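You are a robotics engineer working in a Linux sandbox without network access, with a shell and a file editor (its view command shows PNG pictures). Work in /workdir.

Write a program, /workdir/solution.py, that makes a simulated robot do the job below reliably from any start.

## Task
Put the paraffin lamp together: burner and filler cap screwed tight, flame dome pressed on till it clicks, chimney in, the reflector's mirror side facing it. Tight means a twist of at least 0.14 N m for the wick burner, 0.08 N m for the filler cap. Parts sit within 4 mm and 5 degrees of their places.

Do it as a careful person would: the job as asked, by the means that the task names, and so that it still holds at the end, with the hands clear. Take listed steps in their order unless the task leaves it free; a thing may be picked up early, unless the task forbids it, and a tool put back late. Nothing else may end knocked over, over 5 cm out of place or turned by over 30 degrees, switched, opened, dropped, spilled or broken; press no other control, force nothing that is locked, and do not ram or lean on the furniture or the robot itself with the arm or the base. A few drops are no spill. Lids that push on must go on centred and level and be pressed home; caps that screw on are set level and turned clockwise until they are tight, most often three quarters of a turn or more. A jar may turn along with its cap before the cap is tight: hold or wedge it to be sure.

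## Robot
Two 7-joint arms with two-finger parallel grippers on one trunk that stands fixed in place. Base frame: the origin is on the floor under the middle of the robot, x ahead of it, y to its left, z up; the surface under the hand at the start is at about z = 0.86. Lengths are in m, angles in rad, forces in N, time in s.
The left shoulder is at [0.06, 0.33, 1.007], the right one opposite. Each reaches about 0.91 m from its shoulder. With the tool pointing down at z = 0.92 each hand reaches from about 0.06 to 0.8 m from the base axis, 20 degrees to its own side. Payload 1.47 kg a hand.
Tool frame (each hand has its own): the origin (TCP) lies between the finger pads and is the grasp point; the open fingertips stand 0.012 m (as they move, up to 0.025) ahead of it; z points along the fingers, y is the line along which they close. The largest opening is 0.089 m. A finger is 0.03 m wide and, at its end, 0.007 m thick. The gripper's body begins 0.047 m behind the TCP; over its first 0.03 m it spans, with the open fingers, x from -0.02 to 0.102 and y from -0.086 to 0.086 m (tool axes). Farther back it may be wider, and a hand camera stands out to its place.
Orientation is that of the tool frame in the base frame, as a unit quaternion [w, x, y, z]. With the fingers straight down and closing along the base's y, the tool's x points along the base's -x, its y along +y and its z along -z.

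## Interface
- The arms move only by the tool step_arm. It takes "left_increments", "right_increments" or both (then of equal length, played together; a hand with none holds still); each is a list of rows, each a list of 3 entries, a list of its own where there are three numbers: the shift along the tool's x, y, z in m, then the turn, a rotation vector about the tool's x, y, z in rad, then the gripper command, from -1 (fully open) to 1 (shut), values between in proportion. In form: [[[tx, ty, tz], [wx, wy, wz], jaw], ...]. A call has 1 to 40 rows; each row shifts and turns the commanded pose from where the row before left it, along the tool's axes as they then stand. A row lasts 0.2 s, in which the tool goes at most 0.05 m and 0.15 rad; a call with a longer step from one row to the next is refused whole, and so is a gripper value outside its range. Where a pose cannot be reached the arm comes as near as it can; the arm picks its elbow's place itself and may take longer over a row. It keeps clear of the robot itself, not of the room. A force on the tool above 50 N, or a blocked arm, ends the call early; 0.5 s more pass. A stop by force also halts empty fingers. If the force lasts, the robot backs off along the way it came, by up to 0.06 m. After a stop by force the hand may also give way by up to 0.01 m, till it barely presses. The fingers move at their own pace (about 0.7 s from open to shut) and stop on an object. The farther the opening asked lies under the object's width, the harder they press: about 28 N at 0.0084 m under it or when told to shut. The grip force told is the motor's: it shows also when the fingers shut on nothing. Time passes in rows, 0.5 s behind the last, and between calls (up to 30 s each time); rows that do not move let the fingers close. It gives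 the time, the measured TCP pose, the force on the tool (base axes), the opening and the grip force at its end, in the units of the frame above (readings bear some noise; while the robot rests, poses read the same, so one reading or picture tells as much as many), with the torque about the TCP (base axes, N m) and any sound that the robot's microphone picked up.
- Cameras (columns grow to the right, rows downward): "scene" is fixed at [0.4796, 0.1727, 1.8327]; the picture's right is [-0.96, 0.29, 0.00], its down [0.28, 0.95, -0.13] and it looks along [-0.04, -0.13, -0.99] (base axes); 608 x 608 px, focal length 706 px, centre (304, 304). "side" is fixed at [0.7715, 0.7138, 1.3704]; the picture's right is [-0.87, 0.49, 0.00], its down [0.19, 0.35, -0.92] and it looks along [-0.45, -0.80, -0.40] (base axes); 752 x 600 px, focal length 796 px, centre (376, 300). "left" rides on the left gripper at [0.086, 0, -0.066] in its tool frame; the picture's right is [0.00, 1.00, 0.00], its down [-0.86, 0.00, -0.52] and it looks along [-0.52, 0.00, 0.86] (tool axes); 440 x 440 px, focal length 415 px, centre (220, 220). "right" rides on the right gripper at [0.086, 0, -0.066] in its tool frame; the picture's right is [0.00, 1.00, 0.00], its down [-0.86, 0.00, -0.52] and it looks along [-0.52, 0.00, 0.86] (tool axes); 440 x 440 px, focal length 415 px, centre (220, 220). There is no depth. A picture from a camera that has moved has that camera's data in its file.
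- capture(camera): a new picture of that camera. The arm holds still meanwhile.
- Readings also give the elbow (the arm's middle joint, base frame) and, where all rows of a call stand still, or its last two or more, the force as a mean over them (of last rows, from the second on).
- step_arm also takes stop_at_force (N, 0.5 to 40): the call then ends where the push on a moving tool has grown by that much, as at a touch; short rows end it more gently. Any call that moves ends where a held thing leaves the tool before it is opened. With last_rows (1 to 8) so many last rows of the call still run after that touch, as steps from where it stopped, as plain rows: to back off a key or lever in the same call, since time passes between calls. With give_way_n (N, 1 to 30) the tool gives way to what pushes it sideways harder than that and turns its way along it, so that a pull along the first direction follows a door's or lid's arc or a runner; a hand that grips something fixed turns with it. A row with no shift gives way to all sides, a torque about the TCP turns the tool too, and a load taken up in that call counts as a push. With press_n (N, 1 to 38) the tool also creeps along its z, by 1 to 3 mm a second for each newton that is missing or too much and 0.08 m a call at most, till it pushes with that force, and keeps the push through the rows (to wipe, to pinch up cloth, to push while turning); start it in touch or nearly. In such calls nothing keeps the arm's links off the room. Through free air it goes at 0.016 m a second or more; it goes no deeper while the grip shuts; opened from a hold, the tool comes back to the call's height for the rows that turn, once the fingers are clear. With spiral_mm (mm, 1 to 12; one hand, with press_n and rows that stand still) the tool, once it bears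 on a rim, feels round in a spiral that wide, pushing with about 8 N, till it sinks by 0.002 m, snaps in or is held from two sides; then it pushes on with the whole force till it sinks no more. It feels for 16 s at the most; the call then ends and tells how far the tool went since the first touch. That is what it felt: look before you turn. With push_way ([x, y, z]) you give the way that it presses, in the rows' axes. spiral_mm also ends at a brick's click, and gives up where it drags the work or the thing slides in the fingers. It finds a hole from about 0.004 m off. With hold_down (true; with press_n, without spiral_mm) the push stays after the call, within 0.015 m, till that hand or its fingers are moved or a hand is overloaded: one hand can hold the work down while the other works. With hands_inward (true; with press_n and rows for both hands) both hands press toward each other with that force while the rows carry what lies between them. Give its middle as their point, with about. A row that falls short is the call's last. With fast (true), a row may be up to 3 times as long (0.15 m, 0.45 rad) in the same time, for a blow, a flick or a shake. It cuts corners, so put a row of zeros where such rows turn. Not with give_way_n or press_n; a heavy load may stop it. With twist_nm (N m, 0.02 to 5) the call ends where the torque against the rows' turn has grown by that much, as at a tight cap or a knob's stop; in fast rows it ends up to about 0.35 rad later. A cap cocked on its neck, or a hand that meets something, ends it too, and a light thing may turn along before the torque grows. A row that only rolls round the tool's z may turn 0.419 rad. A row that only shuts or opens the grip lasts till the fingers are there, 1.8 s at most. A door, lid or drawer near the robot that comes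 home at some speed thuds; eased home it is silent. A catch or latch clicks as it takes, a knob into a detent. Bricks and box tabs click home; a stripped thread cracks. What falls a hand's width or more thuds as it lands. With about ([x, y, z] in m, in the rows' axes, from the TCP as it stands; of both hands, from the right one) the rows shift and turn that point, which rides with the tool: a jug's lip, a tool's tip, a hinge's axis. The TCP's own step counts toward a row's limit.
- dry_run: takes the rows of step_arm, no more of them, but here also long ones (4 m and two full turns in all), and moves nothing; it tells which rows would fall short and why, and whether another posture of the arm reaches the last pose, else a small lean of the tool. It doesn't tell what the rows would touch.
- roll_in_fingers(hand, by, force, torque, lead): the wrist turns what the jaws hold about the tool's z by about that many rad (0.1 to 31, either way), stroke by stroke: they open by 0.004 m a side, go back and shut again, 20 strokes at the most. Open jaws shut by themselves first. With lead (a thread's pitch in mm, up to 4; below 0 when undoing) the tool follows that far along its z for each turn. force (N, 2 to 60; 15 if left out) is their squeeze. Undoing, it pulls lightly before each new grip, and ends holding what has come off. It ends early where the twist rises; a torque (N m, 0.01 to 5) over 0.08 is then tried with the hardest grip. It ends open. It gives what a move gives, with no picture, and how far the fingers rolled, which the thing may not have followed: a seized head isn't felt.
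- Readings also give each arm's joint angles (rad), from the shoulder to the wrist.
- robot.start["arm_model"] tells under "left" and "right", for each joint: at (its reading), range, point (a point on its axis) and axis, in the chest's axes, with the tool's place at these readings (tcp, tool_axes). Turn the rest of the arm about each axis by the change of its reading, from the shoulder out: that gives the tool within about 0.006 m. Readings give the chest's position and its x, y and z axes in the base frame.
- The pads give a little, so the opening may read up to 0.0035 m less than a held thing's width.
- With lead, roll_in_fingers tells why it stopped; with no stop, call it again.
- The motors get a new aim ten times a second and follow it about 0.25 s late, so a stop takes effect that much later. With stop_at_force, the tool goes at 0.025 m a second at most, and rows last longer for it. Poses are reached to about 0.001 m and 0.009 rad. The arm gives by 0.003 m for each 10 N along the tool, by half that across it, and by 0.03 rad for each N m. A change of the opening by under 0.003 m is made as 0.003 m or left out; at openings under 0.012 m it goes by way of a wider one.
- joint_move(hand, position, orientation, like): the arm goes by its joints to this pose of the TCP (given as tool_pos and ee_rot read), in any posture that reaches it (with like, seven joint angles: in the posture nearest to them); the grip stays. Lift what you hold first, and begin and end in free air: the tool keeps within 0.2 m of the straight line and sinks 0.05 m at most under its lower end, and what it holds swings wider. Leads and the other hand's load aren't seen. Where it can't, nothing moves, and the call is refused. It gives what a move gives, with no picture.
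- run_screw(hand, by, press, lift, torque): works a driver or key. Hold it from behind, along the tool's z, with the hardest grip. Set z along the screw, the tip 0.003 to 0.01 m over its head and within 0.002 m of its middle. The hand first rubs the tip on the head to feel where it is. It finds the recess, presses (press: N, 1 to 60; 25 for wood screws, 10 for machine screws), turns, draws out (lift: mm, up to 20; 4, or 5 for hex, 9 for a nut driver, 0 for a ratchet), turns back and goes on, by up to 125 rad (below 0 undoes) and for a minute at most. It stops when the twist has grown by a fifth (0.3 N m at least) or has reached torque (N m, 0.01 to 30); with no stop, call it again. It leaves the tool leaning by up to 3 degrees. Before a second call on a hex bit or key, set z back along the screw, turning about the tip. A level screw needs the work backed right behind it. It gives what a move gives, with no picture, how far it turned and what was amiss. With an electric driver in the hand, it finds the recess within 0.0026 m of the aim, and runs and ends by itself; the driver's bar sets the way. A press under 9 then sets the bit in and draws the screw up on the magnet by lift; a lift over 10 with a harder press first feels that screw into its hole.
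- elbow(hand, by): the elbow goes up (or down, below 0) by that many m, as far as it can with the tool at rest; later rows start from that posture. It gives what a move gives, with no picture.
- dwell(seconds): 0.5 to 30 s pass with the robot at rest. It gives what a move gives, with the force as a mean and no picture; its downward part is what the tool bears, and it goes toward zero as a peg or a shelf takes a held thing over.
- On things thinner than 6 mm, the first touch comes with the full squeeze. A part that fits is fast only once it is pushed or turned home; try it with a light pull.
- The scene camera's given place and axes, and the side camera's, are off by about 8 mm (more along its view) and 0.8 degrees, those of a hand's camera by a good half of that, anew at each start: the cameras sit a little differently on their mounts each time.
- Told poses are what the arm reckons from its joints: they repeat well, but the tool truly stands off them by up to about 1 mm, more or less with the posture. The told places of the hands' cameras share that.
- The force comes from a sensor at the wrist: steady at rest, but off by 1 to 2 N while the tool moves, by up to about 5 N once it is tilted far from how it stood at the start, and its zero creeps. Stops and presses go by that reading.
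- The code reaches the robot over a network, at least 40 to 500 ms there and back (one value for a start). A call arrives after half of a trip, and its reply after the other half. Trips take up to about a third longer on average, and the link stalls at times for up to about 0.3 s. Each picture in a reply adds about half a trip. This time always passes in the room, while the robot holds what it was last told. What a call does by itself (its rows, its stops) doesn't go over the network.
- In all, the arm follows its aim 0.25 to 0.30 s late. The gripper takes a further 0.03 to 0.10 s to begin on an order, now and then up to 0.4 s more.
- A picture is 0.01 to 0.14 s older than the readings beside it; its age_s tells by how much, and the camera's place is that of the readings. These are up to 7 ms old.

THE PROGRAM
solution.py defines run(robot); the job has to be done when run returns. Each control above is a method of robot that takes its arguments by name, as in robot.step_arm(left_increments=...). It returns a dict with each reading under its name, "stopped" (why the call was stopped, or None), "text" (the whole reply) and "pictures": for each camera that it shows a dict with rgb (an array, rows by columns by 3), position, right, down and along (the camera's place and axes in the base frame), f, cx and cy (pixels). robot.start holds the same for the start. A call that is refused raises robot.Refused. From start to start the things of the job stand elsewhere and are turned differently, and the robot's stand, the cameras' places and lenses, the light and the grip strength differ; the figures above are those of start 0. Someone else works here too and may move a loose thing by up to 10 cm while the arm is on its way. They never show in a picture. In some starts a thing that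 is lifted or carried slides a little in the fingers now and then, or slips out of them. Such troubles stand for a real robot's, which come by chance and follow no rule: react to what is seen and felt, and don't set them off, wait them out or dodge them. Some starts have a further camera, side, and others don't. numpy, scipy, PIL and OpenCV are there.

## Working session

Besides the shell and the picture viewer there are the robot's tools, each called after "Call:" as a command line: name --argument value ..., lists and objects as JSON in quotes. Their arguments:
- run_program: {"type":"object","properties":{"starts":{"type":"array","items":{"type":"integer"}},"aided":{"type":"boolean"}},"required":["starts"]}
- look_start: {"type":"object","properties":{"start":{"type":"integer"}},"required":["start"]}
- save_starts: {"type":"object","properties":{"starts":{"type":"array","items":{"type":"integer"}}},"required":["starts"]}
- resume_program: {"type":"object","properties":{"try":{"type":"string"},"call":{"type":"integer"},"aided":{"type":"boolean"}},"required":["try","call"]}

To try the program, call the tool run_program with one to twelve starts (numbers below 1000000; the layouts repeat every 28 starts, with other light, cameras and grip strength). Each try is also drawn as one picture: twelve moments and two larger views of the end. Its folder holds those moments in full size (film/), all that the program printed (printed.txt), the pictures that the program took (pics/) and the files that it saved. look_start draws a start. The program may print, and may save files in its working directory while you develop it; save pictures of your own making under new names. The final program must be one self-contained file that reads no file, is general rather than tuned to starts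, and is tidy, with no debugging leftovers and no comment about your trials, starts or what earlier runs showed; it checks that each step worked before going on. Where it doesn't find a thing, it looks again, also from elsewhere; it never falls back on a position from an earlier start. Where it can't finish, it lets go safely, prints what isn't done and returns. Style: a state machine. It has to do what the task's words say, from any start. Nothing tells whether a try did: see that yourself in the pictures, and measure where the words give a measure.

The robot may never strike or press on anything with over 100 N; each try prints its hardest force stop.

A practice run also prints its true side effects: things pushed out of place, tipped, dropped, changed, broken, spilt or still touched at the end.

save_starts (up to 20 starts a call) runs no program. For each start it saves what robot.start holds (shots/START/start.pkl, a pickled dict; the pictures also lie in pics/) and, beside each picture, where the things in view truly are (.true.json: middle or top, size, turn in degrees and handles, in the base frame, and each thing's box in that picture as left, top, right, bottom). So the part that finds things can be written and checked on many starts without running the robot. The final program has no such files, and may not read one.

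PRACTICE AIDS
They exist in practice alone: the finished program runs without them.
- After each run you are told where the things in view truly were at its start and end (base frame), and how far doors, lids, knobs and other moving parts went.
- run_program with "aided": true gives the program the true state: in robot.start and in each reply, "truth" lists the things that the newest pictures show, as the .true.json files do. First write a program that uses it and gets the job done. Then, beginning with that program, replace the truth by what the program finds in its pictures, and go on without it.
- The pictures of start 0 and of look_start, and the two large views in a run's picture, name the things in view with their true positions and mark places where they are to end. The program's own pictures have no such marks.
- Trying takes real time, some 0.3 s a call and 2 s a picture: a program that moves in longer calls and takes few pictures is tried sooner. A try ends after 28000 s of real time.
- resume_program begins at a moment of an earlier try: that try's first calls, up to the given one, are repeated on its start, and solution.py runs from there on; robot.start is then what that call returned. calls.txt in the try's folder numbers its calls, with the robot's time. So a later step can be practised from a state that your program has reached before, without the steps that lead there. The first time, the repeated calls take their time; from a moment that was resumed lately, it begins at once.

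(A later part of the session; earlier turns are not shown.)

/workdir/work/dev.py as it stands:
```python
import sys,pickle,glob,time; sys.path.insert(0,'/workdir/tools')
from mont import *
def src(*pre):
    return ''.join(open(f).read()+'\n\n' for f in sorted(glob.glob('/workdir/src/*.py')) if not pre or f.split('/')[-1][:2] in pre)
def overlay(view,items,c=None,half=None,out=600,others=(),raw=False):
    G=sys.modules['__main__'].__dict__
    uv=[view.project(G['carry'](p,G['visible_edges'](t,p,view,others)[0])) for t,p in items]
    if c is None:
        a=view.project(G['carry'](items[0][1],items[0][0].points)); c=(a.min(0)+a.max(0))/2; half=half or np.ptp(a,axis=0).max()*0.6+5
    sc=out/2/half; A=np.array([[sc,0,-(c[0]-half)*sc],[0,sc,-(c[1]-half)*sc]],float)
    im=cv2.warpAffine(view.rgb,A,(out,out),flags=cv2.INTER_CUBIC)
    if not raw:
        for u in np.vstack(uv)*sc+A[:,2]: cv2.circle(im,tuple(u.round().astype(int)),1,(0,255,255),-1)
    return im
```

```bash
cd /workdir; cat src/45_search.py src/50_rig.py
```

```text
Guess = namedtuple("Guess", "pose offsets step sigma axes", defaults=[np.eye(4)])
Sighting = namedtuple("Sighting", "evidence agreement pose")

FLAT = [0.01, 0.01, 0.3 * MM, 0, 0, 0.1]
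FREE = [4 * MM, 4 * MM, 3 * MM, 0.15, 0.15, 0.15]


def edge_votes(thing, pose, views, offsets=np.zeros((1, 3)), tolerance=0.0, others=None):
    """For each offset of the pose: how much of the thing's edges the pictures show, and how much they could."""
    total, count = np.zeros((2, len(offsets)))
    for view in views:
        size = view.pixel_size(thing.centre(pose))
        blur = int(np.clip(2 ** np.round(np.log2(tolerance / size + 0.1)), 1, 8))
        if others is None:
            points, tangents = thing.edges(pose, view.eye, (2 + blur) * size)
        else:
            points, tangents = visible_edges(thing, pose, view, others)
        if not len(points):
            continue
        points = carry(pose, points)
        x, y = view.normals(points, tangents @ pose[:3, :3].T).T
        pixels = view.project(points + offsets[:, None])
        grain, shown = sample(view.grain(blur), pixels), view.shows(pixels)
        total += (shown * (grain[..., 0] * (x * x - y * y) + grain[..., 1] * 2 * x * y)).sum(1)
        count += shown.sum(1)
    return total, count + 10


def sighting(thing, pose, views, others=()):
    """Agreement is the share of the edges that show; evidence also grows with their number."""
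    (total,), (count,) = edge_votes(thing, pose, views, others=others)
    return Sighting(total / np.sqrt(count), total / count, pose)


def locate(thing, guesses, views, others=(), keep=4):
    """The best sighting near any of the guesses: each is tried at its offsets, the best few are fitted."""
    found = []
    for guess in guesses:
        total, count = edge_votes(thing, guess.pose, views, guess.offsets, guess.step)
        scores = total / np.sqrt(count)
        found.append((scores.max(), shift(guess.offsets[scores.argmax()]) @ guess.pose, guess))
    sightings = []
    for _, pose, guess in sorted(found, key=lambda entry: -entry[0])[:keep]:
        estimate = Estimate(guess.sigma, pose, shift(thing.centre(pose) - guess.axes[:3, 3]) @ guess.axes)
        fit({thing: estimate}, views, others)
        sightings.append(sighting(thing, estimate.pose, views, others))
    return max(sightings, key=lambda seen: seen.evidence)


def resting_guesses(part, place, bench, radius, step):
    """Every way in which the part can rest near a place."""
    guesses = []
    for height in np.unique(bench.support(place + grid(radius + 0.01, 0.005))):
        for rest in part.rests:
            sigma = FLAT if abs(rest[2, 2]) > 0.999 else FREE
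            guesses.append(Guess(shift(place[0], place[1], height) @ rest, grid(radius, step), step, sigma))
    return guesses


def patches(part, view, mask, bench):
    """Places where the view shows a patch of the part's colour and size that no known thing explains."""
    ground = bench.clutter.CORNER + 0.003 * np.moveaxis(np.mgrid[:330, :530, 7:8], 0, -1)[:, :, 0]
    pixels = view.project(ground)
    colour = sample(mask.astype(np.float32), pixels) * view.shows(pixels)
    near, around = (cv2.GaussianBlur(colour, (0, 0), share * part.size / 0.003) for share in (0.3, 0.9))
    contrast = (near - around) * (ground[..., 0] > bench.clutter.edge)
    peaks = (contrast == ndimage.maximum_filter(contrast, 9)) & (contrast > 0.04)
    found = []
    for pixel, place, strength in zip(pixels[peaks], ground[peaks], contrast[peaks]):
        place = view.ground(pixel, bench.support(place) + 0.01)[0]
        ray = spread(place, place + 0.17 * unit(view.eye - place), 2 * MM)
        if not view.hidden(place[None])[0] and all(t.distance(ray).min() > 2 * MM for t in bench.things([part])):
            found.append((strength, place))
    return sorted(found, key=lambda patch: -patch[0])
# --------------------------------------------------------------------------
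# Moving the arms
# --------------------------------------------------------------------------

Load = namedtuple("Load", "part grasp")
Move = namedtuple("Move", "cost path joints")


class Rig:
    """The robot's controls and readings, and the room that its arms have."""
    PARKED = {hand: np.array([1.05 * side, -0.55, 0, 1.65, 0, 2.1, 0]) for hand, side in zip(HANDS, (1, -1))}
    TRAVEL_MARGIN = 0.025

    def __init__(self, robot, bench):
        self.robot, self.bench, self.reading = robot, bench, robot.start
        chest = np.array(robot.start["chest position"])
        self.arms = {hand: Arm(robot.start["arm_model"][hand], chest) for hand in HANDS}
        self.posts = [(np.array([-0.03, 0.0]), 0.06, 2.0)] + [(arm.shoulder[:2], 0.09, 1.08) for arm in self.arms.values()]
        self.aim = {hand: self.tool(hand) for hand in HANDS}
        self.jaws = {hand: OPENING for hand in HANDS}
        self.load = {hand: None for hand in HANDS}
        self.sounds, self.settled = [], False
        self.random = np.random.default_rng(0)

    # Readings

    def tool(self, hand):
        w, x, y, z = self.reading[f"{hand}_ee_rot"]
        return shift(self.reading[f"{hand}_tool_pos"]) @ turn(Rotation.from_quat([x, y, z, w]).as_rotvec())

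    def joints(self, hand):
        return self.arms[hand].signs * self.reading[f"{hand}_joint angles"]

    def width(self, hand):
        return self.reading[f"{hand}_gripper_width"]

    def force(self, hand):
        return np.array(self.reading[f"{hand}_wrist_force"])

    def torque(self, hand):
        return np.array(self.reading[f"{hand}_wrist_torque"])

    def balls(self, hand):
        return np.c_[self.arms[hand].balls(self.joints(hand))[0], Arm.RADII]

    def call(self, control, **arguments):
        """Runs a control that moves or waits; tells why it was stopped, if it was."""
        self.reading = getattr(self.robot, control)(**arguments)
        self.settled = control == "dwell"
        if self.reading.get("heard"):
            self.sounds.append(str(self.reading["heard"]))
        for hand, load in self.load.items():
            if load and self.width(hand) < max(load.grasp.width - 0.012, 0.2 * load.grasp.width):
                self.unload(hand)
                load.part.pose, self.aim[hand] = None, self.tool(hand)
                raise Trouble(f"the {load.part.name} slipped out")
            if load:
                load.part.pose = self.tool(hand) @ inv(load.grasp.pose)
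        return self.reading["stopped"]

    def hold(self, hand, part, width):
        """Notes that the part, where it is now, rides with this hand."""
        self.load[hand], part.held = Load(part, Grasp(inv(part.pose) @ self.tool(hand), width, 0.0)), True

    def unload(self, hand):
        self.load[hand].part.held, self.load[hand] = False, None

    def settle(self):
        if not self.settled:
            self.call("dwell", seconds=0.5)

    # Room

    def room(self, hand, points, skip, within, alone):
        """Distances from points to all that this arm must not touch; alone leaves the other arm out."""
        result = self.bench.distance(points, skip, within)
        for place, radius, top in self.posts:
            if norm(place - self.arms[hand].shoulder[:2]) > 0:
                result = np.minimum(result, post_distance(points, place, radius, top))
        if not alone:
            other = OTHER[hand]
            balls = self.balls(other)
            squares = (points ** 2).sum(-1)[..., None] + (balls[:, :3] ** 2).sum(1) - 2 * points @ balls[:, :3].T
            result = np.minimum(result, (np.sqrt(np.abs(squares)) - balls[:, 3]).min(-1) - 0.02)
            result = np.minimum(result, Gripper.at(self.width(other)).distance(points, self.tool(other), within + 0.02) - 0.02)
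            if self.load[other]:
                part, grasp = self.load[other]
                result = np.minimum(result, part.distance(points, self.tool(other) @ inv(grasp.pose)) - 0.02)
        return result

    def hand_room(self, hand, tools, width, load=None, skip=(), alone=False):
        gripper = Gripper.at(width)
        points, pads = gripper.points, gripper.pads
        if load:
            points = np.vstack([points, carry(inv(load.grasp.pose), load.part.points)])
            pads = np.pad(pads, (0, len(load.part.points)))
        result = (tools[:, 2, :3] @ points.T - pads).min(1) + tools[:, 2, 3] - TABLE
        above = np.flatnonzero(result > -0.01)
        for batch in np.array_split(above, len(above) // 200 + 1) if len(above) else ():
            result[batch] = (self.room(hand, carry(tools[batch], points), skip, 0.05, alone) - pads).min(1)
        return result

    def arm_room(self, hand, joints, skip=(), alone=False):
        arm = self.arms[hand]
        centres, tools = arm.balls(joints), arm.forward(joints)[0]
        result = (self.room(hand, centres, skip, 0.14, alone) - Arm.RADII).min(1)
        front = carry(tools, np.array([[0, 0, -0.01], [0, 0, -0.08], [0.07, 0, -0.08], [0, 0, -0.17]]))
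        to_upper_arm = (norm(front[:, :, None] - centres[:, None, :4], axis=-1) - Arm.RADII[:4]).min((1, 2))
        to_base = post_distance(front, arm.shoulder[:2], 0.09, 1.08).min(1)
        return np.minimum(result, np.minimum(to_upper_arm, to_base) - 0.06)

    def moves(self, hand, paths, width, skip=(), alone=False, margin=1.5 * MM, seeds=None):
        """For each path (straight steps through a few tool poses) the easiest Move, or None."""
        arm, count = self.arms[hand], paths.shape[1]
        spare = np.full(len(paths), 0.05)
        for k in np.roll(np.arange(count), -2):
            open_paths = np.flatnonzero(spare >= margin)
            spare[open_paths] = np.minimum(spare[open_paths], self.hand_room(hand, paths[open_paths, k], width, None, skip, alone))
        owners = np.flatnonzero(spare >= margin)
        starts = arm.seeds(paths[owners, 0]) if seeds is None else np.tile(seeds, (len(owners), 1, 1))
        owners, joints = np.repeat(owners, starts.shape[1]), starts.reshape(-1, 1, 7)
        costs = 1.5 * np.exp(-(spare[owners] - margin) / 0.005)
        for k in range(count):
            if not len(owners):
                break
            step, good = arm.solve(paths[owners, k], joints[:, -1], 8 if k else 24)
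            good &= (np.abs(step - joints[:, -1]).max(1) < 0.7) | (k == 0)
            owners, costs, joints = owners[good], costs[good], np.concatenate([joints, step[:, None]], 1)[good]
            if len(owners):
                room = self.arm_room(hand, joints[:, -1], skip, alone)
                costs += (arm.strain(joints[:, -1]) + np.exp(-np.maximum(room, 0) / 0.02)) / count
                good = room > max(margin, 0.005)
                owners, costs, joints = owners[good], costs[good], joints[good]
        result = [None] * len(paths)
        for i in np.argsort(-costs):
            result[owners[i]] = Move(costs[i], paths[owners[i]], joints[i, 1:])
        return result

    # Travel through free air

    def route(self, hand, goal):
        """Postures that lead clear of everything to the goal: a lazily checked road map."""
        arm, start = self.arms[hand], self.joints(hand)

        def room(joints):
            hands = self.hand_room(hand, arm.forward(joints)[0], self.width(hand), self.load[hand])
            return np.minimum(hands, self.arm_room(hand, joints))

        def is_free(joints):
            ramps = at_ends + 0.12 * arm.length(joints[:, None] - ends)
            return room(joints) >= np.minimum(ramps.min(1), self.TRAVEL_MARGIN) - 2 * MM

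        def is_open(a, b):
            line = np.linspace(a, b, int(arm.length(b - a) / 0.008) + 3)[1:-1]
            return all(is_free(line[k::4]).all() for k in (2, 0, 1, 3) if len(line) > k)

        ends = np.array([start, goal])
        at_ends = room(ends)
        if is_open(start, goal):
            return [goal]
        for count in (60, 150, 300):
            shares = np.clip(self.random.uniform(-0.4, 1.4, (count, 1)), 0, 1)
            noise = self.random.normal([0, -0.5, 0, 0, 0, 0.3, 0], 1, (count, 7)) * self.random.uniform(0.05, count / 150, (count, 1))
            nodes = np.clip(start + shares * (goal - start) + noise, Arm.LOW, Arm.HIGH)
            nodes = np.vstack([ends, nodes[is_free(nodes)]])
            lengths, checked = arm.length(nodes[:, None] - nodes) + 0.15, set()
            lengths[0, 1] = lengths[1, 0] = np.inf
            for _ in range(count):
                total, before = dijkstra(lengths, indices=1, return_predecessors=True)
                if np.isinf(total[0]):
                    break
                chain = [0]
                while chain[-1] != 1:
                    chain.append(before[chain[-1]])
                for a, b in zip(chain, chain[1:]):
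                    if (a, b) not in checked and not is_open(nodes[a], nodes[b]):
                        lengths[a, b] = lengths[b, a] = np.inf
                        break
                    checked.add((a, b))
                else:
                    return nodes[chain[1:]]
        return None

    def follow(self, hand, route):
        for posture in route:
            self.hop(hand, self.joints(hand), posture)

    def travel(self, hand, goal):
        route = self.route(hand, goal)
        if route is None:
            raise Trouble(f"no clear way for the {hand} arm")
        self.follow(hand, route)

    def hop(self, hand, start, goal, splits=3):
        """One straight move of the joints, in halves if it bulges too much for the robot's liking."""
        tools = self.arms[hand].forward(np.linspace(start, goal, 9))[0]
        places = tools[:, :3, 3]
        bulge = norm(places - np.linspace(places[0], places[-1], 9), axis=1).max()
        sag = places[[0, -1], 2].min() - places[:, 2].min()
        if not splits or (bulge < 0.1 and sag < 0.03 and np.abs(goal - start).max() < 2.5):
            try:
                stopped = self.call("joint_move", hand=hand, position=places[-1].tolist(), like=(self.arms[hand].signs * goal).tolist(),
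                                    orientation=np.roll(Rotation.from_matrix(tools[-1, :3, :3]).as_quat(), 1).tolist())
            except self.robot.Refused as refusal:
                if not splits:
                    raise Trouble(f"the {hand} arm refused a move") from refusal
            else:
                self.aim[hand] = self.tool(hand) if stopped else tools[-1]
                if stopped:
                    raise Trouble(f"the {hand} arm was stopped: {stopped}")
                return
        self.hop(hand, start, (start + goal) / 2, splits - 1)
        self.hop(hand, (start + goal) / 2, goal, splits - 1)

    def is_parked(self, hand):
        return np.abs(self.joints(hand) - self.PARKED[hand]).max() < 0.4

    def park(self, hand):
        if not self.is_parked(hand):
            self.travel(hand, self.PARKED[hand])

    # Straight moves and the fingers

    def rows(self, hand, rows, **options):
        """Runs rows of (shift, turn, opening); tells why they were stopped, if they were."""
        goal, increments = self.aim[hand], []
        for offset, vector, opening in rows:
            goal = goal @ shift(offset) @ turn(vector)
            increments.append([[*map(float, offset)], [*map(float, vector)], float(1 - 2 * opening / OPENING)])
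        self.jaws[hand] = rows[-1][2]
        stopped = self.call("step_arm", **{f"{hand}_increments": increments}, **options)
        self.aim[hand] = self.tool(hand) if stopped else goal
        return stopped

    def slide(self, hand, goal, stride=0.012, guard=None, swivel=0.06):
        """Goes straight to a pose. With a guard (N) it tells whether a touch ended the move."""
        start = self.aim[hand]
        span = max(norm(goal[:3, 3] - start[:3, 3]) / stride, norm(rotation_vector(inv(start) @ goal)) / swivel)
        poses = [between(start, goal, share) for share in np.linspace(0, 1, min(int(span), 39) + 2)]
        steps = [inv(a) @ b for a, b in zip(poses, poses[1:])]
        rows = [(step[:3, 3], rotation_vector(step), self.jaws[hand]) for step in steps]
        stopped = self.rows(hand, rows, **({"stop_at_force": guard} if guard else {}))
        if not guard and (stopped or norm(self.tool(hand)[:3, 3] - goal[:3, 3]) > 0.008):
            raise Trouble(f"the {hand} hand did not get through: {stopped}")
        return bool(stopped)

    def grip(self, hand, opening):
        opening = float(np.clip(opening, 0, OPENING))
        if abs(opening - self.jaws[hand]) > 0.5 * MM:
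            self.rows(hand, [(np.zeros(3), np.zeros(3), opening)])


def post_distance(points, place, radius, top):
    aside = np.hypot(points[..., 0] - place[0], points[..., 1] - place[1]) - radius
    return np.hypot(np.maximum(aside, 0), np.maximum(points[..., 2] - top, 0)) + np.minimum(aside, 0) * (points[..., 2] < top)
```

```bash
cd /workdir; cat src/55_eyes.py src/60_planner.py
```

```text
# --------------------------------------------------------------------------
# Looking
# --------------------------------------------------------------------------

class Eyes:
    """Takes the pictures and keeps the places of the things up to date."""
    SURE = 0.33
    LEVEL = np.array([[0.0, 0, 1, 0], [-1, 0, 0, 0], [0, -1, 0, 0], [0, 0, 0, 1]])

    def __init__(self, rig, bench):
        self.rig, self.bench, self.palettes, self.lenses = rig, bench, {}, {}
        self.mounts = {hand: Estimate([5 * MM] * 3 + [0.008] * 3) for hand in HANDS}
        self.mounts["scene"] = Estimate([8 * MM, 8 * MM, 15 * MM] + [0.014] * 3)

    def look(self, camera):
        rig = self.rig
        rig.settle()
        view = View(rig.robot.capture(camera=camera)["pictures"][camera], self.mounts[camera],
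                    [(Gripper.at(rig.width(hand)), rig.tool(hand)) for hand in HANDS],
                    np.vstack([rig.balls(hand) for hand in HANDS]))
        if camera in HANDS:
            self.lenses[camera] = inv(rig.tool(camera)) @ view.told
        if camera in self.palettes:
            self.sort(camera, view)
        return view

    def sort(self, camera, view):
        view.masks = self.palettes[camera].sort(view, self.bench.board)
        self.bench.clutter.carve(view, view.masks["bare"])

    def visit(self, points, distance, earlier=(), hands=HANDS, slopes=(40, 55, 70), skip=()):
        """Takes a picture of the points with a hand's camera, from another side than the earlier views."""
        rig, middle = self.rig, (points.min(0) + points.max(0)) / 2
        choices = list(itertools.product(circle(16), np.radians(slopes), circle(4), (1, 1.3, 1.7)))
        cameras = np.array([shift(middle) @ yaw(way) @ pitch(slope) @ self.LEVEL @ yaw(roll)
                            @ shift(0, 0.05 * far * distance, -far * distance) for way, slope, roll, far in choices])
        costs = np.array([2.5 * (far - 1) for *_, far in choices])
        for view in earlier:
            costs += 3 * np.exp(-(np.arccos(np.clip(cameras[:, :3, 2] @ view.pose[:3, 2], -1, 1)) / 0.7) ** 2)
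            costs += np.exp(-(norm(rotation_vector(inv(view.pose) @ cameras), axis=1) / 1.2) ** 2)
        ranked = []
        for hand in hands:
            tools = cameras @ inv(self.lenses[hand] @ self.mounts[hand].pose)
            moves = rig.moves(hand, tools[:, None], OPENING, alone=not rig.load[OTHER[hand]], margin=0.03)
            for move, cost, camera in zip(moves, costs, cameras):
                if move:
                    way = rig.arms[hand].length(move.joints[0] - rig.joints(hand)) + 0.5 * (not rig.is_parked(OTHER[hand]))
                    ranked.append((move.cost + cost + 0.7 * way, hand, move.joints[0], camera[:3, 3]))
        ranked = sorted(ranked, key=lambda entry: entry[0])[:120]
        points = points[::max(1, len(points) // 40)]
        for _, hand, joints, _ in sorted(ranked, key=lambda e: e[0] + 5 * self.covered(points, e[3], e[1], skip))[:3]:
            if not rig.load[OTHER[hand]]:
                rig.park(OTHER[hand])
            rig.grip(hand, OPENING)
            route = rig.route(hand, joints)
            if route is not None:
                rig.follow(hand, route)
                return self.look(hand)
        raise Trouble("no hand can get a view")

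    def covered(self, points, eye, hand, skip):
        """The share of the points that known things or the other hand's work would hide from an eye."""
        rig, other = self.rig, OTHER[hand]
        hidden = np.zeros(len(points), bool)
        if rig.load[other]:
            hidden |= Gripper.at(rig.width(other)).hides(points, eye, rig.tool(other))
            hidden |= behind_balls(points, eye, rig.balls(other))
        for thing in self.bench.things(skip):
            hidden |= thing.hides(points, eye, margin=-2 * MM)
        return hidden.mean()

    # The tank and the cameras

    def find_tank(self):
        """Finds the tank and its board in whichever picture shows them."""
        board, tank = self.bench.board, self.bench.tank
        views = {camera: self.look(camera) for camera in ("scene", *HANDS)}
        for view in views.values():
            across = int(0.12 / view.pixel_size(view.ground(view.middle, BOARD_TOP + TANK_TOP)[0]))
            red = cv2.blur(red_pixels(view).astype(np.float32), (across, across))
            place = view.ground(np.unravel_index(red.argmax(), red.shape)[::-1], BOARD_TOP + TANK_TOP)[0] - TANK_TOP * UP
            seen = locate(tank, [Guess(shift(place) @ yaw(a), grid(0.03, 0.003), 0.003, FLAT) for a in circle(36)], [view])
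            if red.max() > 0.3 and seen.agreement > self.SURE:
                tank.pose = seen.pose
                guesses = [Guess(tank.pose @ yaw(a), grid(0.1, 0.008), 0.008, FLAT) for a in circle(120)]
                board.pose = locate(board, guesses, [view], [tank]).pose
                return views["scene"]
        raise Trouble("the tank is not to be seen")

    def calibrate(self):
        """Finds the tank, and from views all round it how each camera sits on its mount."""
        board, tank = self.bench.board, self.bench.tank
        views = {"scene": [self.find_tank()], "left": [], "right": []}
        for hand in HANDS:
            for _ in range(4):
                points = carry(tank.pose, tank.points)
                views[hand].append(self.visit(points, 0.32, views[hand], [hand], (45, 60, 80), [tank]))
        every = sum(views.values(), [])
        for view in every:
            guess = Guess(tank.pose, grid(0.05, 0.003, view.pose[:3, :2].T), 0.003, [0.01] * 3 + [0.02] * 3)
            error = tank.pose @ inv(locate(tank, [guess], [view]).pose)
            view.slack.change = np.r_[carry(error, view.eye)[0] - view.eye, rotation_vector(error)]
            view.update()
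        subjects = {thing: Estimate(FLAT, thing.pose, thing.pose) for thing in (tank, board)}
        for looseness in (30, 1):
            for view in every:
                view.slack.sigma = looseness * np.array(View.SLACK)
            fit(subjects, every, [tank, board], cameras=["slack", "mount"])
            tank.pose, board.pose = subjects[tank].pose, subjects[board].pose
        for camera, own in views.items():
            if sighting(tank, tank.pose, own).agreement < self.SURE:
                raise Trouble(f"the {camera} camera's pictures do not fit the tank")
            self.palettes[camera] = Palette(own, self.bench)
            for view in own:
                self.sort(camera, view)

    def follow(self, thing, views):
        """Where the tank or the board is now; it is searched for if it has been moved."""
        near = [Guess(thing.pose, grid(0.006, 0.002), 0.002, FLAT)]
        seen = locate(thing, near, views, self.bench.things())
        if seen.agreement < self.SURE + 0.1:
            far = [Guess(thing.pose @ yaw(a), grid(0.13, 0.004), 0.004, FLAT) for a in np.linspace(-0.8, 0.8, 9)]
            seen = max(seen, locate(thing, far, views), key=lambda s: s.evidence)
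        if seen.agreement < self.SURE - 0.1:
            raise Trouble(f"the {thing.name} is not where it was")
        return seen.pose

    # Loose parts

    def survey(self, wanted):
        """Checks the known places in the scene picture and finds the wanted parts whose places are not known."""
        bench = self.bench
        scene = self.look("scene")
        moved = self.follow(bench.tank, [scene])
        if norm(carry(moved, bench.tank.points) - carry(bench.tank.pose, bench.tank.points), axis=1).max() > 0.008:
            bench.move_tank(moved)
        for part in wanted:
            if part.pose is not None and not part.mounted and not self.is_still_there(part, scene):
                part.pose = None
        for part in sorted(wanted, key=lambda part: -part.radius):
            if part.pose is None:
                self.find(part, scene)
        bench.clutter.rebuild(bench.things())

    def is_still_there(self, part, view):
        guess = Guess(part.pose, grid(0.004, 0.001), 0.001, [2 * MM, 2 * MM, 0, 0, 0, 0])
        hidden = view.hidden(carry(part.pose, part.points), self.bench.things([part])).mean() > 0.7
        return hidden or locate(part, [guess], [view], self.bench.things()).agreement > 0.2

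    def homes(self, part):
        """Guesses for the part in its stand, and in its seat."""
        seats = [part.place()] if part.host is self.bench.tank or part.host.mounted else []
        return [Guess(pose, grid(0.006, 0.002), 0.002, FREE) for pose in self.bench.stands(part) + seats]

    def candidates(self, part, view):
        """Poses in which this view may show the part, the likeliest first."""
        bench, mask, ranked = self.bench, view.masks[part.colour], []
        for strength, place in patches(part, view, mask, bench)[:14]:
            guesses = resting_guesses(part, place, bench, part.radius / 2 + 0.004, 0.003)
            seen = locate(part, guesses, [view], bench.things(), keep=2)
            colour = sample(mask.astype(np.float32), view.project(carry(seen.pose, part.points))[None]).mean()
            ranked.append((seen.evidence * min(colour / 0.4, 1) * (0.2 + strength), seen.pose))
        poses = [pose for _, pose in sorted(ranked, key=lambda entry: -entry[0])]
        return bench.stands(part) + poses[:3] + [guess.pose for guess in self.homes(part)[-1:]]

    def find(self, part, view):
        """Looks closely at the likely places in this view until one turns out to hold the part."""
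        self.bench.clutter.rebuild(self.bench.things())
        for pose in self.candidates(part, view):
            if self.inspect(part, pose):
                return True
        return False

    def search(self, part):
        """Looks over the table with the hands' cameras."""
        for y, x in itertools.product((0, 0.3, -0.3), (0.4, 0.7)):
            view = self.visit(grid(0.1, 0.05) + [x, y, BOARD_TOP], 0.4, slopes=(50, 65, 80))
            if self.find(part, view):
                return True
        return False

    def inspect(self, part, pose):
        """Takes close views of a likely place; if they show the part, its pose is set."""
        bench, views, place = self.bench, [], part.centre(pose)
        guesses = resting_guesses(part, place, bench, 0.022, 0.002)
        guesses += [guess for guess in self.homes(part) if norm(part.centre(guess.pose) - place) < 0.05]
        for _ in range(3):
            views = views[-1:] + [self.visit(carry(pose, part.points), 0.17 + 1.2 * part.radius, views, skip=[part])]
            seen = locate(part, guesses, views, bench.things([part]), keep=6)
            if sighting(part, seen.pose, views[-1:], bench.things([part])).agreement < self.SURE - 0.1:
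                return False
            if len(views) > 1:
                estimate = Estimate(FREE, seen.pose, shift(part.centre(seen.pose)))
                fit({part: estimate}, views, bench.things([part]), (3, 2), ["slack"])
                if self.shows(part, estimate.pose, views):
                    part.pose = part.respun(estimate.pose)
                    return True
        return False

    def shows(self, part, pose, views):
        """Whether each of the views shows the part in this pose."""
        return all(sighting(part, pose, [view], self.bench.things([part])).agreement > self.SURE for view in views)

    def confirm(self, part, hand):
        """How far the part stands from its known place, as this hand's camera sees it; None if it is gone."""
        guess = Guess(part.pose, grid(0.012, 0.001), 0.001, [3 * MM, 3 * MM, 0.3 * MM, 0.01, 0.01, 0.02])
        seen = locate(part, [guess], [self.look(hand)], self.bench.things())
        return part.centre(seen.pose) - part.centre() if seen.agreement > self.SURE - 0.1 else None

    # Parts at the lamp

    def measure(self, part, guesses, views, host):
        """Fits the part and what it goes onto in the same pictures, so that the cameras' errors cancel."""
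        bench = self.bench
        base = bench.board if host is bench.board else bench.tank
        if base is bench.tank:
            bench.move_tank(self.follow(base, views))
        subjects = {thing: Estimate([2 * MM, 2 * MM, 0.3 * MM, 0, 0, 0.02], thing.pose, thing.pose) for thing in (base, host)}
        fit(subjects, views, bench.things(), (4, 3), ["slack"])
        pose = locate(part, guesses, views, bench.things()).pose
        subjects[part] = Estimate(FREE, pose, shift(part.centre(pose)))
        part.pose = pose
        fit(subjects, views, bench.things(), (4, 3, 2), ["slack"])
        if base is bench.tank:
            bench.move_tank(subjects[base].pose)
        for thing, estimate in subjects.items():
            thing.pose = estimate.pose
        return sighting(part, part.pose, views, bench.things()).agreement > self.SURE

    def measure_load(self, hand, goal, host):
        """Measures the held part over its goal, with the own camera and from two sides with the other hand's."""
        rig = self.rig
        part, grasp = rig.load[hand]
        foot = part.points[part.points[:, 2] < 0.08]
        points = np.vstack([carry(part.pose, foot), carry(goal, foot)])
        views = []
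        for _ in range(2):
            views.append(self.visit(points, 0.2 + part.radius, views, [OTHER[hand]], (15, 30, 45), [part]))
        views.append(self.look(hand))
        tool, expected = rig.tool(hand), part.pose
        pinch = tool @ shift(0, 0, fingertip(grasp.width) - 0.008)
        guesses = [Guess(pinch @ pitch(angle) @ inv(pinch) @ expected, grid(0.014, 0.0015, tool[:3, :3:2].T), 0.0015,
                         [3 * MM, 1 * MM, 3 * MM, 0.03, 0.1, 0.03], tool) for angle in np.radians(np.arange(-32, 33, 4))]
        if not self.measure(part, guesses, views, host):
            part.pose = expected
            raise Trouble(f"the {part.name} is not to be made out in the fingers")
        rig.hold(hand, part, grasp.width)

    def measure_seated(self, part):
        """Measures a part that has been let go in its seat; tells whether it was seen there."""
        views = []
        for _ in range(2):
            views.append(self.visit(carry(part.pose, part.points), 0.2 + part.radius, views, slopes=(30, 45), skip=[part]))
        home = part.host.pose @ part.seat
        guesses = [Guess(shift(0, 0, height) @ home, grid(0.006, 0.001), 0.001, FREE) for height in np.arange(7) * 2 * MM]
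        return self.measure(part, guesses, views, part.host)
# --------------------------------------------------------------------------
# Choosing grasps
# --------------------------------------------------------------------------

Plan = namedtuple("Plan", "cost hand grasp pick spot")
Stroke = namedtuple("Stroke", "cost hand tool span joints")


class Planner:
    """A move's path runs from a standoff in to the part (index 2), and from there straight up."""
    STANDOFF, RISE = 0.06, 0.045
    DETOUR = 3.0

    def __init__(self, rig, bench):
        self.rig, self.bench = rig, bench

    def path(self, tools):
        back = [tools @ shift(0, 0, -share * self.STANDOFF) for share in (1, 0.5, 0)]
        return np.stack(back + [shift(share * self.RISE * UP) @ tools for share in (0.5, 1)], -3)

    def options(self, hand, part, pose, grasps, gap):
        """The easiest move for each of the numbered grasps that can be made with the part at this pose."""
        spins, best = np.array([yaw(spin) for spin in part.spins]), {}
        for width in {grasp.width for grasp in grasps.values()}:
            numbers = [number for number, grasp in grasps.items() if grasp.width == width]
            tools = np.vstack([pose @ spins @ grasps[number].pose for number in numbers])
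            clear = self.rig.hand_room(hand, tools, width, skip=[part], alone=True) > 1.5 * MM
            moves = self.rig.moves(hand, self.path(tools[clear]), width + gap, [part], alone=True)
            for number, move in zip(np.repeat(numbers, len(spins))[clear], moves):
                if move and (number not in best or move.cost < best[number].cost):
                    best[number] = move
        return best

    def pairs(self, hand, part, picks, puts, spot=None):
        return [Plan(picks[n].cost + puts[n].cost + part.grasps[n].cost, hand, part.grasps[n], picks[n], spot)
                for n in picks if n in puts]

    def rests(self, part):
        """Poses in which the part could be set down for a new grasp."""
        spots = self.bench.free_spots(part)
        return [shift(spot) @ rest for spot in spots for rest in part.steady] + self.bench.stands(part)

    def plan(self, part):
        """The best way to bring the part to its seat, or to a spot from which it can get there."""
        every, seat = dict(enumerate(part.grasps)), part.place()
        picks = {hand: self.options(hand, part, part.pose, every, PICK_GAP) for hand in HANDS}
        if not any(picks.values()):
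            return None
        seats = {hand: self.options(hand, part, seat, every, DROP_GAP) for hand in HANDS}
        plans = [plan for hand in HANDS for plan in self.pairs(hand, part, picks[hand], seats[hand])]
        if cheapest(plans) and cheapest(plans).cost < 2 * self.DETOUR:
            return cheapest(plans)
        for spot in self.rests(part):
            there = cheapest([plan for hand in HANDS for plan in self.pairs(hand, part, picks[hand], self.options(
                hand, part, spot, {n: every[n] for n in picks[hand]}, DROP_GAP), spot)])
            onward = there and cheapest([plan for hand in HANDS for plan in self.pairs(hand, part, self.options(
                hand, part, spot, {n: every[n] for n in seats[hand]}, PICK_GAP), seats[hand])])
            if onward:
                plans.append(there._replace(cost=max(there.cost, onward.cost) + self.DETOUR))
            if len(plans) > 3 and cheapest(plans).cost < 2 * self.DETOUR:
                break
        return cheapest(plans)

    def put(self, hand, pose):
        """The move that sets the hand's load down in this pose, if there is one."""
        part, grasp = self.rig.load[hand]
        return self.options(hand, part, pose, {0: grasp}, DROP_GAP).get(0)

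    def stroke(self, part, tip, width, gap):
        """The widest free turn of a hand that stands over the part with its fingertips at this height."""
        grasp, strokes = Grasp(shift(0, 0, tip + fingertip(width)) @ pitch(np.pi), width, 0.0), []
        rolls = np.linspace(-2.3, 2.3, 93)
        for hand in HANDS:
            for move in self.options(hand, part, part.pose, {0: grasp}, gap).values():
                tools = move.path[2] @ np.array([yaw(roll - move.joints[2, 6]) for roll in rolls])
                lowest = shift(0, 0, part.host.pose[2, 3] + part.seat[2, 3] - part.pose[2, 3]) @ tools
                room = np.min([self.rig.hand_room(hand, poses, width + gap, skip=[part], alone=True)
                               for poses in (lowest, shift(self.STANDOFF / 2 * UP) @ tools)], axis=0)
                arcs, count = ndimage.label(room > 1.5 * MM)
                if count:
                    first, last = np.flatnonzero(arcs == np.bincount(arcs)[1:].argmax() + 1)[[0, -1]]
                    span, joints = rolls[last] - rolls[first], np.r_[move.joints[0, :6], rolls[first]]
                    strokes.append(Stroke(move.cost + 1 / (span + 0.01), hand, tools[first], span, joints))
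        return cheapest(strokes)


def cheapest(choices):
    return min(choices, key=lambda choice: choice.cost, default=None)
```

```bash
cd /workdir; cat src/70_job.py work/devwrap.py work/rp.py
```

```text
# --------------------------------------------------------------------------
# The job
# --------------------------------------------------------------------------

class Job:
    """The state machine: each state is a method that returns the next one, or raises Trouble."""
    SETBACKS = 7
    TOUCH = 4.0
    STILL = np.zeros(3)

    def __init__(self, robot):
        self.bench = Bench()
        self.rig = Rig(robot, self.bench)
        self.eyes, self.planner = Eyes(self.rig, self.bench), Planner(self.rig, self.bench)
        self.part = self.hand = self.plan = self.spot = None
        self.way_out = []
        self.setbacks, self.tries = Counter(), 0

    def run(self):
        state = self.calibrate
        while state:
            try:
                state = state()
            except Trouble as trouble:
                print(f"Setback: {trouble}.")
                self.setbacks[self.part] += 1
                state = self.report if self.setbacks[self.part] > self.SETBACKS + 3 else self.recover

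    def remaining(self):
        """The parts that are still to be done and can be."""
        given_up = [part for part in self.bench.parts if self.setbacks[part] >= self.SETBACKS]
        return [part for part in self.bench.parts if not part.done and part not in given_up and part.host not in given_up]

    def park(self):
        for hand in sorted(HANDS, key=lambda hand: hand == self.hand):
            self.rig.park(hand)

    def back_out(self):
        while self.way_out:
            self.rig.slide(self.hand, self.way_out.pop())

    def come_to(self, hand, posture, opening):
        self.hand = hand
        self.rig.park(OTHER[hand])
        self.rig.grip(hand, opening)
        self.rig.travel(hand, posture)

    def go_in(self, tool):
        """From a standoff, feels the way in to a pose at the part."""
        rig, hand = self.rig, self.hand
        rig.slide(hand, tool @ shift(0, 0, -Planner.STANDOFF))
        self.way_out = [rig.aim[hand]]
        if rig.slide(hand, tool, 0.005, self.TOUCH + 1) and norm(rig.tool(hand)[:3, 3] - tool[:3, 3]) > 2.5 * MM:
            raise Trouble(f"the hand met something on its way to the {self.part.name}")

    # States: finding and choosing

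    def calibrate(self):
        self.park()
        self.eyes.calibrate()
        return self.survey

    def survey(self):
        wanted = self.remaining()
        if not wanted:
            return self.finish
        self.part = part = wanted[0]
        self.park()
        self.eyes.survey(wanted)
        if part.pose is None and not self.eyes.search(part):
            raise Trouble(f"the {part.name} is not to be found")
        sideways, height, angle = part.misfit(part.pose, part.place())
        if part.mounted or (sideways < 2.5 * MM and height < 2.5 * MM and angle < 0.06):
            part.mounted, part.pose = True, part.place()
            return self.fasten
        return self.choose

    def choose(self):
        part, bench, views = self.part, self.bench, []
        for trust in (1, 1, 1, 0.5, 0.25):
            bench.clutter.rebuild(bench.things(), trust)
            self.plan = self.planner.plan(part)
            if self.plan:
                return self.pick
            views.append(self.eyes.visit(carry(part.pose, part.points), 0.3, views, slopes=(25, 40, 55), skip=[part]))
        raise Trouble(f"no hand can get at the {part.name}")

    # States: moving a part

    def pick(self):
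        rig, part, (_, hand, grasp, move, self.spot) = self.rig, self.part, self.plan
        self.come_to(hand, move.joints[0], grasp.width + PICK_GAP)
        offset = self.eyes.confirm(part, hand)
        if offset is None or norm(offset) > 5 * MM:
            part.pose = None
            raise Trouble(f"the {part.name} has been moved")
        part.pose = shift(offset) @ part.pose
        self.go_in(shift(offset) @ move.path[2])
        rig.grip(hand, 0)
        if abs(rig.width(hand) - grasp.width) > min(5 * MM, 0.8 * grasp.width):
            rig.grip(hand, grasp.width + PICK_GAP)
            part.pose = None
            raise Trouble(f"the fingers missed the {part.name}")
        part.pose = rig.tool(hand) @ inv(grasp.pose)
        rig.hold(hand, part, grasp.width)
        self.way_out = [shift(Planner.RISE * UP) @ rig.aim[hand]]
        self.back_out()
        self.tries = 0
        return self.carry

    def goal(self):
        return self.part.place() if self.spot is None else self.spot

    def carry(self):
        move = self.planner.put(self.hand, self.goal())
        if not move:
            raise Trouble(f"the {self.part.name} cannot be set down as it is held")
        self.come_to(self.hand, move.joints[-1], 0)
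        return self.align if self.spot is None or not self.part.is_round else self.lower

    def align(self):
        part, before = self.part, self.goal()
        self.eyes.measure_load(self.hand, before, part.host if self.spot is None else self.bench.board)
        if self.spot is not None:
            self.spot, = self.bench.stands(part)
        sideways, _, angle = part.misfit(part.pose, self.goal())
        self.tries += 1
        if self.tries > 5:
            raise Trouble(f"the {part.name} does not go in")
        return self.carry if sideways > 0.012 or angle > 0.15 else self.lower

    def lower(self):
        rig, hand, part, goal = self.rig, self.hand, self.part, self.goal()
        if part.is_round:
            goal = shift(goal[:3, 3]) @ swing(part.pose[:3, 2], goal[:3, 2]) @ shift(-part.pose[:3, 3]) @ part.pose
        tool = goal @ rig.load[hand].grasp.pose
        rig.slide(hand, shift((Planner.RISE - 0.005) * UP) @ tool)
        self.way_out = [shift(Planner.RISE * UP) @ tool]
        rig.slide(hand, shift(-5 * MM * UP) @ tool, 0.003, self.TOUCH)
        if rig.tool(hand)[2, 3] - tool[2, 3] > (2.5 * MM if self.spot is None or not part.is_round else 0.012):
            self.back_out()
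            return self.align
        return self.release

    def release(self):
        rig, hand, part = self.rig, self.hand, self.part
        width = rig.load[hand].grasp.width
        rig.slide(hand, rig.tool(hand))
        rig.unload(hand)
        self.way_out = [rig.aim[hand] @ shift(0, 0, -Planner.STANDOFF)]
        rig.grip(hand, max(width + DROP_GAP, 0.013))
        self.back_out()
        if self.spot is not None:
            pose, part.pose = part.pose, None
            self.eyes.inspect(part, pose)
            return self.survey
        part.mounted, part.pose = True, part.place()
        return self.fasten

    # States: fastening

    def fasten(self):
        if self.part.fastened:
            return self.check
        return self.screw if self.part.thread else self.press if self.part.clicks else self.check

    def stand_over(self, tip, width, gap):
        """Brings a hand over the mounted part; gives the pose at the part and the turn that is free from there."""
        part, bench = self.part, self.bench
        stroke = self.planner.stroke(part, tip, width, gap)
        if not stroke:
            raise Trouble(f"there is no room to fasten the {part.name}")
        self.come_to(stroke.hand, stroke.joints, width + gap)
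        before = part.pose
        bench.move_tank(self.eyes.follow(bench.tank, [self.eyes.look(stroke.hand)]))
        offset = (part.pose - before)[:3, 3] * [1, 1, 0]
        if norm(offset) > 0.01:
            raise Trouble("the tank has been moved")
        return shift(offset) @ stroke.tool, stroke.span

    def screw(self):
        """Runs the thread down in quick strokes until it resists, then tightens it by the measured twist."""
        rig, part, thread, width = self.rig, self.part, self.part.thread, self.part.grasps[0].width
        top, span = self.stand_over(thread.tip, width, DROP_GAP)
        self.go_in(top)
        hand, opening, push = self.hand, width + DROP_GAP, 5 * MM * UP
        count, turned = int(np.ceil(span / 0.32)), 0.0

        def sunk(angle):
            return min(angle * PITCH / (2 * np.pi), thread.travel)

        while turned < 30:
            step, lead = span / count * UP, (sunk(turned + span) - sunk(turned)) / count * UP
            rows = ([(self.STILL, self.STILL, 0), (push, self.STILL, 0)] + [(lead, step, 0)] * count
                    + [(-push, self.STILL, 0), (self.STILL, self.STILL, opening)] + [(self.STILL, -step, opening)] * count)
            if rig.rows(hand, rows, twist_nm=0.1):
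                turned += rotation_vector(inv(top @ yaw(span / 2)) @ rig.tool(hand))[2] + span / 2
                break
            turned += span
        twist = 0.0
        for _ in range(int(2.5 / span) + 1):
            rig.rows(hand, [(self.STILL, self.STILL, opening)])
            start = top @ shift(sunk(turned) * UP)
            rig.slide(hand, start, swivel=0.3)
            twist = max(twist, self.tighten(start @ shift(push), span, thread.aim))
            rig.slide(hand, rig.tool(hand))
            if twist >= thread.aim:
                break
        rig.grip(hand, opening)
        self.way_out = [rig.aim[hand] @ shift(0, 0, -Planner.STANDOFF)]
        self.back_out()
        if twist < 1.3 * thread.needed:
            raise Trouble(f"the {part.name} does not get tight")
        part.fastened, part.pose = True, part.host.pose @ part.seat
        return self.check

    def tighten(self, start, span, aim):
        """Grips and turns in small steps until the twist is reached; gives the greatest twist."""
        rig, hand = self.rig, self.hand
        zero, twist = rig.torque(hand)[2], 0.0
        rig.grip(hand, 0)
        for angle in np.arange(0.12, span + 0.01, 0.12):
            rig.slide(hand, start @ yaw(angle), swivel=0.15)
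            twist = max(twist, rig.torque(hand)[2] - zero)
            if twist >= aim:
                break
        return twist

    def press(self):
        """Presses on the dome with the fingertips, harder step by step, until it clicks."""
        rig, part = self.rig, self.part
        top, _ = self.stand_over(part.points[:, 2].max() + 4 * MM, 0.008, 0.0)
        self.go_in(top)
        hand = self.hand
        zero, rig.sounds = rig.force(hand)[2], []
        for depth in np.arange(0.008, 0.05, 0.003):
            rig.rows(hand, [((inv(rig.aim[hand]) @ top @ shift(depth * UP))[:3, 3], self.STILL, 0.008)])
            if rig.sounds or rig.force(hand)[2] - zero > 40:
                break
        part.fastened = bool(rig.sounds)
        self.back_out()
        if not part.fastened:
            part.mounted, part.pose = False, None
            raise Trouble(f"the {part.name} did not click")
        return self.check

    def check(self):
        part = self.part
        seen = self.eyes.measure_seated(part)
        sideways, height, angle = part.misfit(part.pose, part.host.pose @ part.seat)
        if not seen or sideways > 3 * MM or height > 2.5 * MM or angle > 0.075:
            part.mounted, part.fastened, part.pose = False, False, None
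            raise Trouble(f"the {part.name} does not sit right")
        part.done = True
        return self.survey

    # States: ending

    def recover(self):
        """Backs out of the trouble, and finds a place for a part that is still held."""
        rig, hand = self.rig, self.hand
        if not self.eyes.palettes:
            return self.calibrate if self.setbacks[None] < 3 else self.finish
        if hand and not rig.load[hand] and rig.jaws[hand] == 0:
            rig.grip(hand, max(rig.width(hand) + DROP_GAP, 0.013))
        self.back_out()
        if not hand or not rig.load[hand]:
            return self.survey
        self.tries = 0
        for self.spot in self.planner.rests(self.part):
            if self.planner.put(hand, self.spot):
                return self.carry
        raise Trouble(f"there is no place to set the {self.part.name} down")

    def finish(self):
        self.park()
        return self.report

    def report(self):
        missing = [part.name for part in self.bench.parts if not part.done]
        print("Not done: " + ", ".join(missing) + "." if missing else "The lamp is together.")


def run(robot):
    Job(robot).run()


# ======================= development wrapper =======================
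import pickle as _pk, time as _tm, traceback as _tb, os as _os
np.set_printoptions(precision=4, suppress=True, linewidth=200)
_D = dict(truth={}, n=0, job=None, log=[], t0=_tm.time())
_NAMES = {'chimney': 'lamp chimney', 'reflector': 'lamp reflector', 'tank': 'lamp tank', 'board': 'lamp board'}
def _say(*a): print('%6.1f' % _D['job'].rig.reading['time_s'], *a, flush=True)
def _err(thing, pose=None):
    pose = thing.pose if pose is None else pose
    if pose is None: return 'none'
    t = _D['truth'].get(_NAMES.get(thing.name, thing.name)); c = thing.centre(pose)
    s = 'at %s tilt %.1f' % (c.round(4), np.degrees(np.arccos(np.clip(pose[2, 2], -1, 1))))
    return s + (' | err %s true tilt %s' % (((c - t['centre']) * 1000).round(1), t.get('tilt')) if t else '')
class _Robot:
    def __init__(s, r): s.r = r; s.start = r.start; s.Refused = r.Refused
    def __getattr__(s, k):
        f = getattr(s.r, k)
        def g(**a):
            try: o = f(**a)
            except s.r.Refused as e: _say('   REFUSED', k, str(e)[:200]); raise
            _D['n'] += 1
            if k == 'capture':
                for t in o.get('truth') or []: _D['truth'][t['name']] = t
            if o.get('stopped') or o.get('heard'): print('%6.1f' % o['time_s'], '   #%d' % _D['n'], k, 'stop:', str(o.get('stopped'))[-70:], 'heard:', o.get('heard'), flush=True)
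            if k != 'capture': _D['log'].append((_D['n'], k, a, {x: y for x, y in o.items() if x not in ('pictures', 'truth', 'text')}))
            else: _D['pic'] = o
            return o
        return g
def _wrap(cls, name, after):
    f = getattr(cls, name)
    def g(self, *a, **k):
        r = f(self, *a, **k)
        try: after(self, r, *a, **k)
        except Exception: _tb.print_exc()
        return r
    g.__name__ = name; setattr(cls, name, g)
def _world():
    j = _D['job']; b = j.bench
    return dict(things={t.name: dict(pose=t.pose, held=t.held, mounted=getattr(t, 'mounted', 0), fastened=getattr(t, 'fastened', 0), done=getattr(t, 'done', 0)) for t in (b.board, b.tank, *b.parts)},
                mounts={c: m.change.copy() for c, m in j.eyes.mounts.items()}, palettes={c: (p.board, p.table) for c, p in j.eyes.palettes.items()},
                reading={x: y for x, y in j.rig.reading.items() if x not in ('pictures', 'truth', 'text')}, truth=dict(_D['truth']),
                load={h: l and (l.part.name, tuple(l.grasp)) for h, l in j.rig.load.items()})
def _looked(self, view, camera):
    view.n = _D['n']; _os.makedirs('views', exist_ok=True)
    _pk.dump(dict(n=view.n, camera=camera, state=_D.get('state'), pic=_D['pic']['pictures'][camera], **_world()), open('views/%04d.pkl' % view.n, 'wb'))
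_wrap(Eyes, 'look', _looked)
_wrap(Eyes, 'calibrate', lambda s, r: (_say('  tank', _err(s.bench.tank), 'yaw %.2f' % np.degrees(rotation_vector(s.bench.tank.pose)[2])), [_say('  mount', c, (m.change * 1000).round(1)) for c, m in s.mounts.items()]))
_wrap(Eyes, 'shows', lambda s, r, p, pose, views: _say('  shows', p.name, r, [(v.n, round(float(sighting(p, pose, [v], s.bench.things([p])).agreement), 2)) for v in views], _err(p, pose)))
_wrap(Eyes, 'inspect', lambda s, r, p, pose: r or _say('  rejected', p.name, '#%d' % _D['n'], _err(p, pose)))
_wrap(Eyes, 'confirm', lambda s, r, p, h: _say('  confirm', '#%d' % _D['n'], None if r is None else (r * 1000).round(1), _err(p)))
_wrap(Eyes, 'measure', lambda s, r, p, g, views, host: _say('  measure', r, [(v.n, round(float(sighting(p, p.pose, [v], s.bench.things()).agreement), 2)) for v in views], 'misfit', (np.array(p.misfit(p.pose, host.pose @ (STAND if host is s.bench.board else p.seat))) * [1000, 1000, 57.3]).round(1), _err(p), '| tank', _err(s.bench.tank).split('|')[-1]))
_wrap(Eyes, 'is_still_there', lambda s, r, p, v: r or _say('  gone', p.name, v.n))
_wrap(Planner, 'plan', lambda s, r, p, *a, **k: _say('  plan', r and (r.hand, round(float(r.cost), 1), 'tool tilt %.0f' % np.degrees(np.arccos(-r.pick.path[2][2, 2])), 'lean %.0f' % np.degrees(np.arccos(-r.grasp.pose[2, 2])), round(r.grasp.width, 4), None if r.spot is None else r.spot[:3, 3].round(2))))
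_wrap(Planner, 'stroke', lambda s, r, *a: _say('  stroke', r and (r.hand, round(float(r.span), 2))))
_wrap(Job, 'tighten', lambda s, r, *a: _say('  twist %.3f' % r, s.rig.force(s.hand)))
_wrap(Rig, 'hold', lambda s, r, h, p, w: _say('  hold', h, s.width(h), 'part in tool', (inv(s.load[h].grasp.pose)[:3, 3] * 1000).round(1), inv(s.load[h].grasp.pose)[:3, 2].round(3)))
def _state(name):
    f = getattr(Job, name)
    def g(self):
        _D['state'] = name; _say(name.upper(), self.part and self.part.name, '#%d' % _D['n'], '(%.0f s real)' % (_tm.time() - _D['t0']))
        if name in ('choose', 'report'): _pk.dump(dict(empty=np.packbits(self.bench.clutter.empty), **_world()), open('state%04d.pkl' % _D['n'], 'wb'))
        if name == 'release': _say('  height %.1f' % (1000 * (self.part.pose[2, 3] - self.goal()[2, 3])), self.rig.force(self.hand))
        if name in _STOP and (_STOP[name] is None or self.part.name == _STOP[name]): return None
        return f(self)
    g.__name__ = name; setattr(Job, name, g)
for _n in _STATES: _state(_n)
def run(robot):
    _D['job'] = job = Job(_Robot(robot))
    try: job.run()
    except Exception: print(_tb.format_exc())
    _pk.dump(_D['log'], open('calls.pkl', 'wb'))
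from dev import *
exec(src())
np.set_printoptions(precision=4,suppress=True,linewidth=200)
import glob
class R:
    class Refused(Exception): pass
def rundir(r): return glob.glob('/workdir/runs/%s*'%r)[0]
def restore(j,d):
    b=j.bench; j.rig.reading=d['reading']
    for t in (b.board,b.tank,*b.parts):
        for k,x in d['things'][t.name].items(): setattr(t,k,x)
    for c,m in d['mounts'].items(): j.eyes.mounts[c].change=m.copy()
    for c,(bo,ta) in d['palettes'].items():
        p=Palette.__new__(Palette); p.board,p.table=bo,ta; j.eyes.palettes[c]=p
    for h,l in d['load'].items(): j.rig.load[h]=l and Load([p for p in b.parts if p.name==l[0]][0],Grasp(*l[1]))
    for h in HANDS: j.rig.aim[h]=j.rig.tool(h)
    if 'empty' in d: b.clutter.empty=np.unpackbits(d['empty'])[:b.clutter.empty.size].reshape(b.clutter.empty.shape)>0; b.clutter.rebuild(b.things())
def job(r):
    rb=R(); s=int(rundir(r).split('start')[-1]); rb.start=load(s%28 if s%28!=3 else 31); return Job(rb)
def rec(r,n): return pickle.load(open(rundir(r)+'/views/%04d.pkl'%n,'rb'))
def view(j,r,n,sort=False):
    d=rec(r,n); restore(j,d); rig=j.rig
    v=View(d['pic'],j.eyes.mounts[d['camera']],[(Gripper.at(rig.width(h)),rig.tool(h)) for h in HANDS],np.vstack([rig.balls(h) for h in HANDS])); v.n=n; v.d=d; v.camera=d['camera']
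    if sort: v.masks=j.eyes.palettes[d['camera']].sort(v,j.bench.board)
    return v
def calls(r): return pickle.load(open(rundir(r)+'/calls.pkl','rb'))
if __name__=='__main__':
    r=sys.argv[1]; j=job(r); ims=[]; N=eval(sys.argv[2])
    for n in N:
        v=view(j,r,n); T=j.bench.things()
        ims.append(overlay(v,[(t,t.pose) for t in T],np.array(v.rgb.shape[:2])/2,v.rgb.shape[0]/2,out=int(sys.argv[4]) if len(sys.argv)>4 else 600,others=T,raw=len(sys.argv)>5))
    mont(ims,int(sys.argv[3]) if len(sys.argv)>3 else 3,'m.png',N)
```

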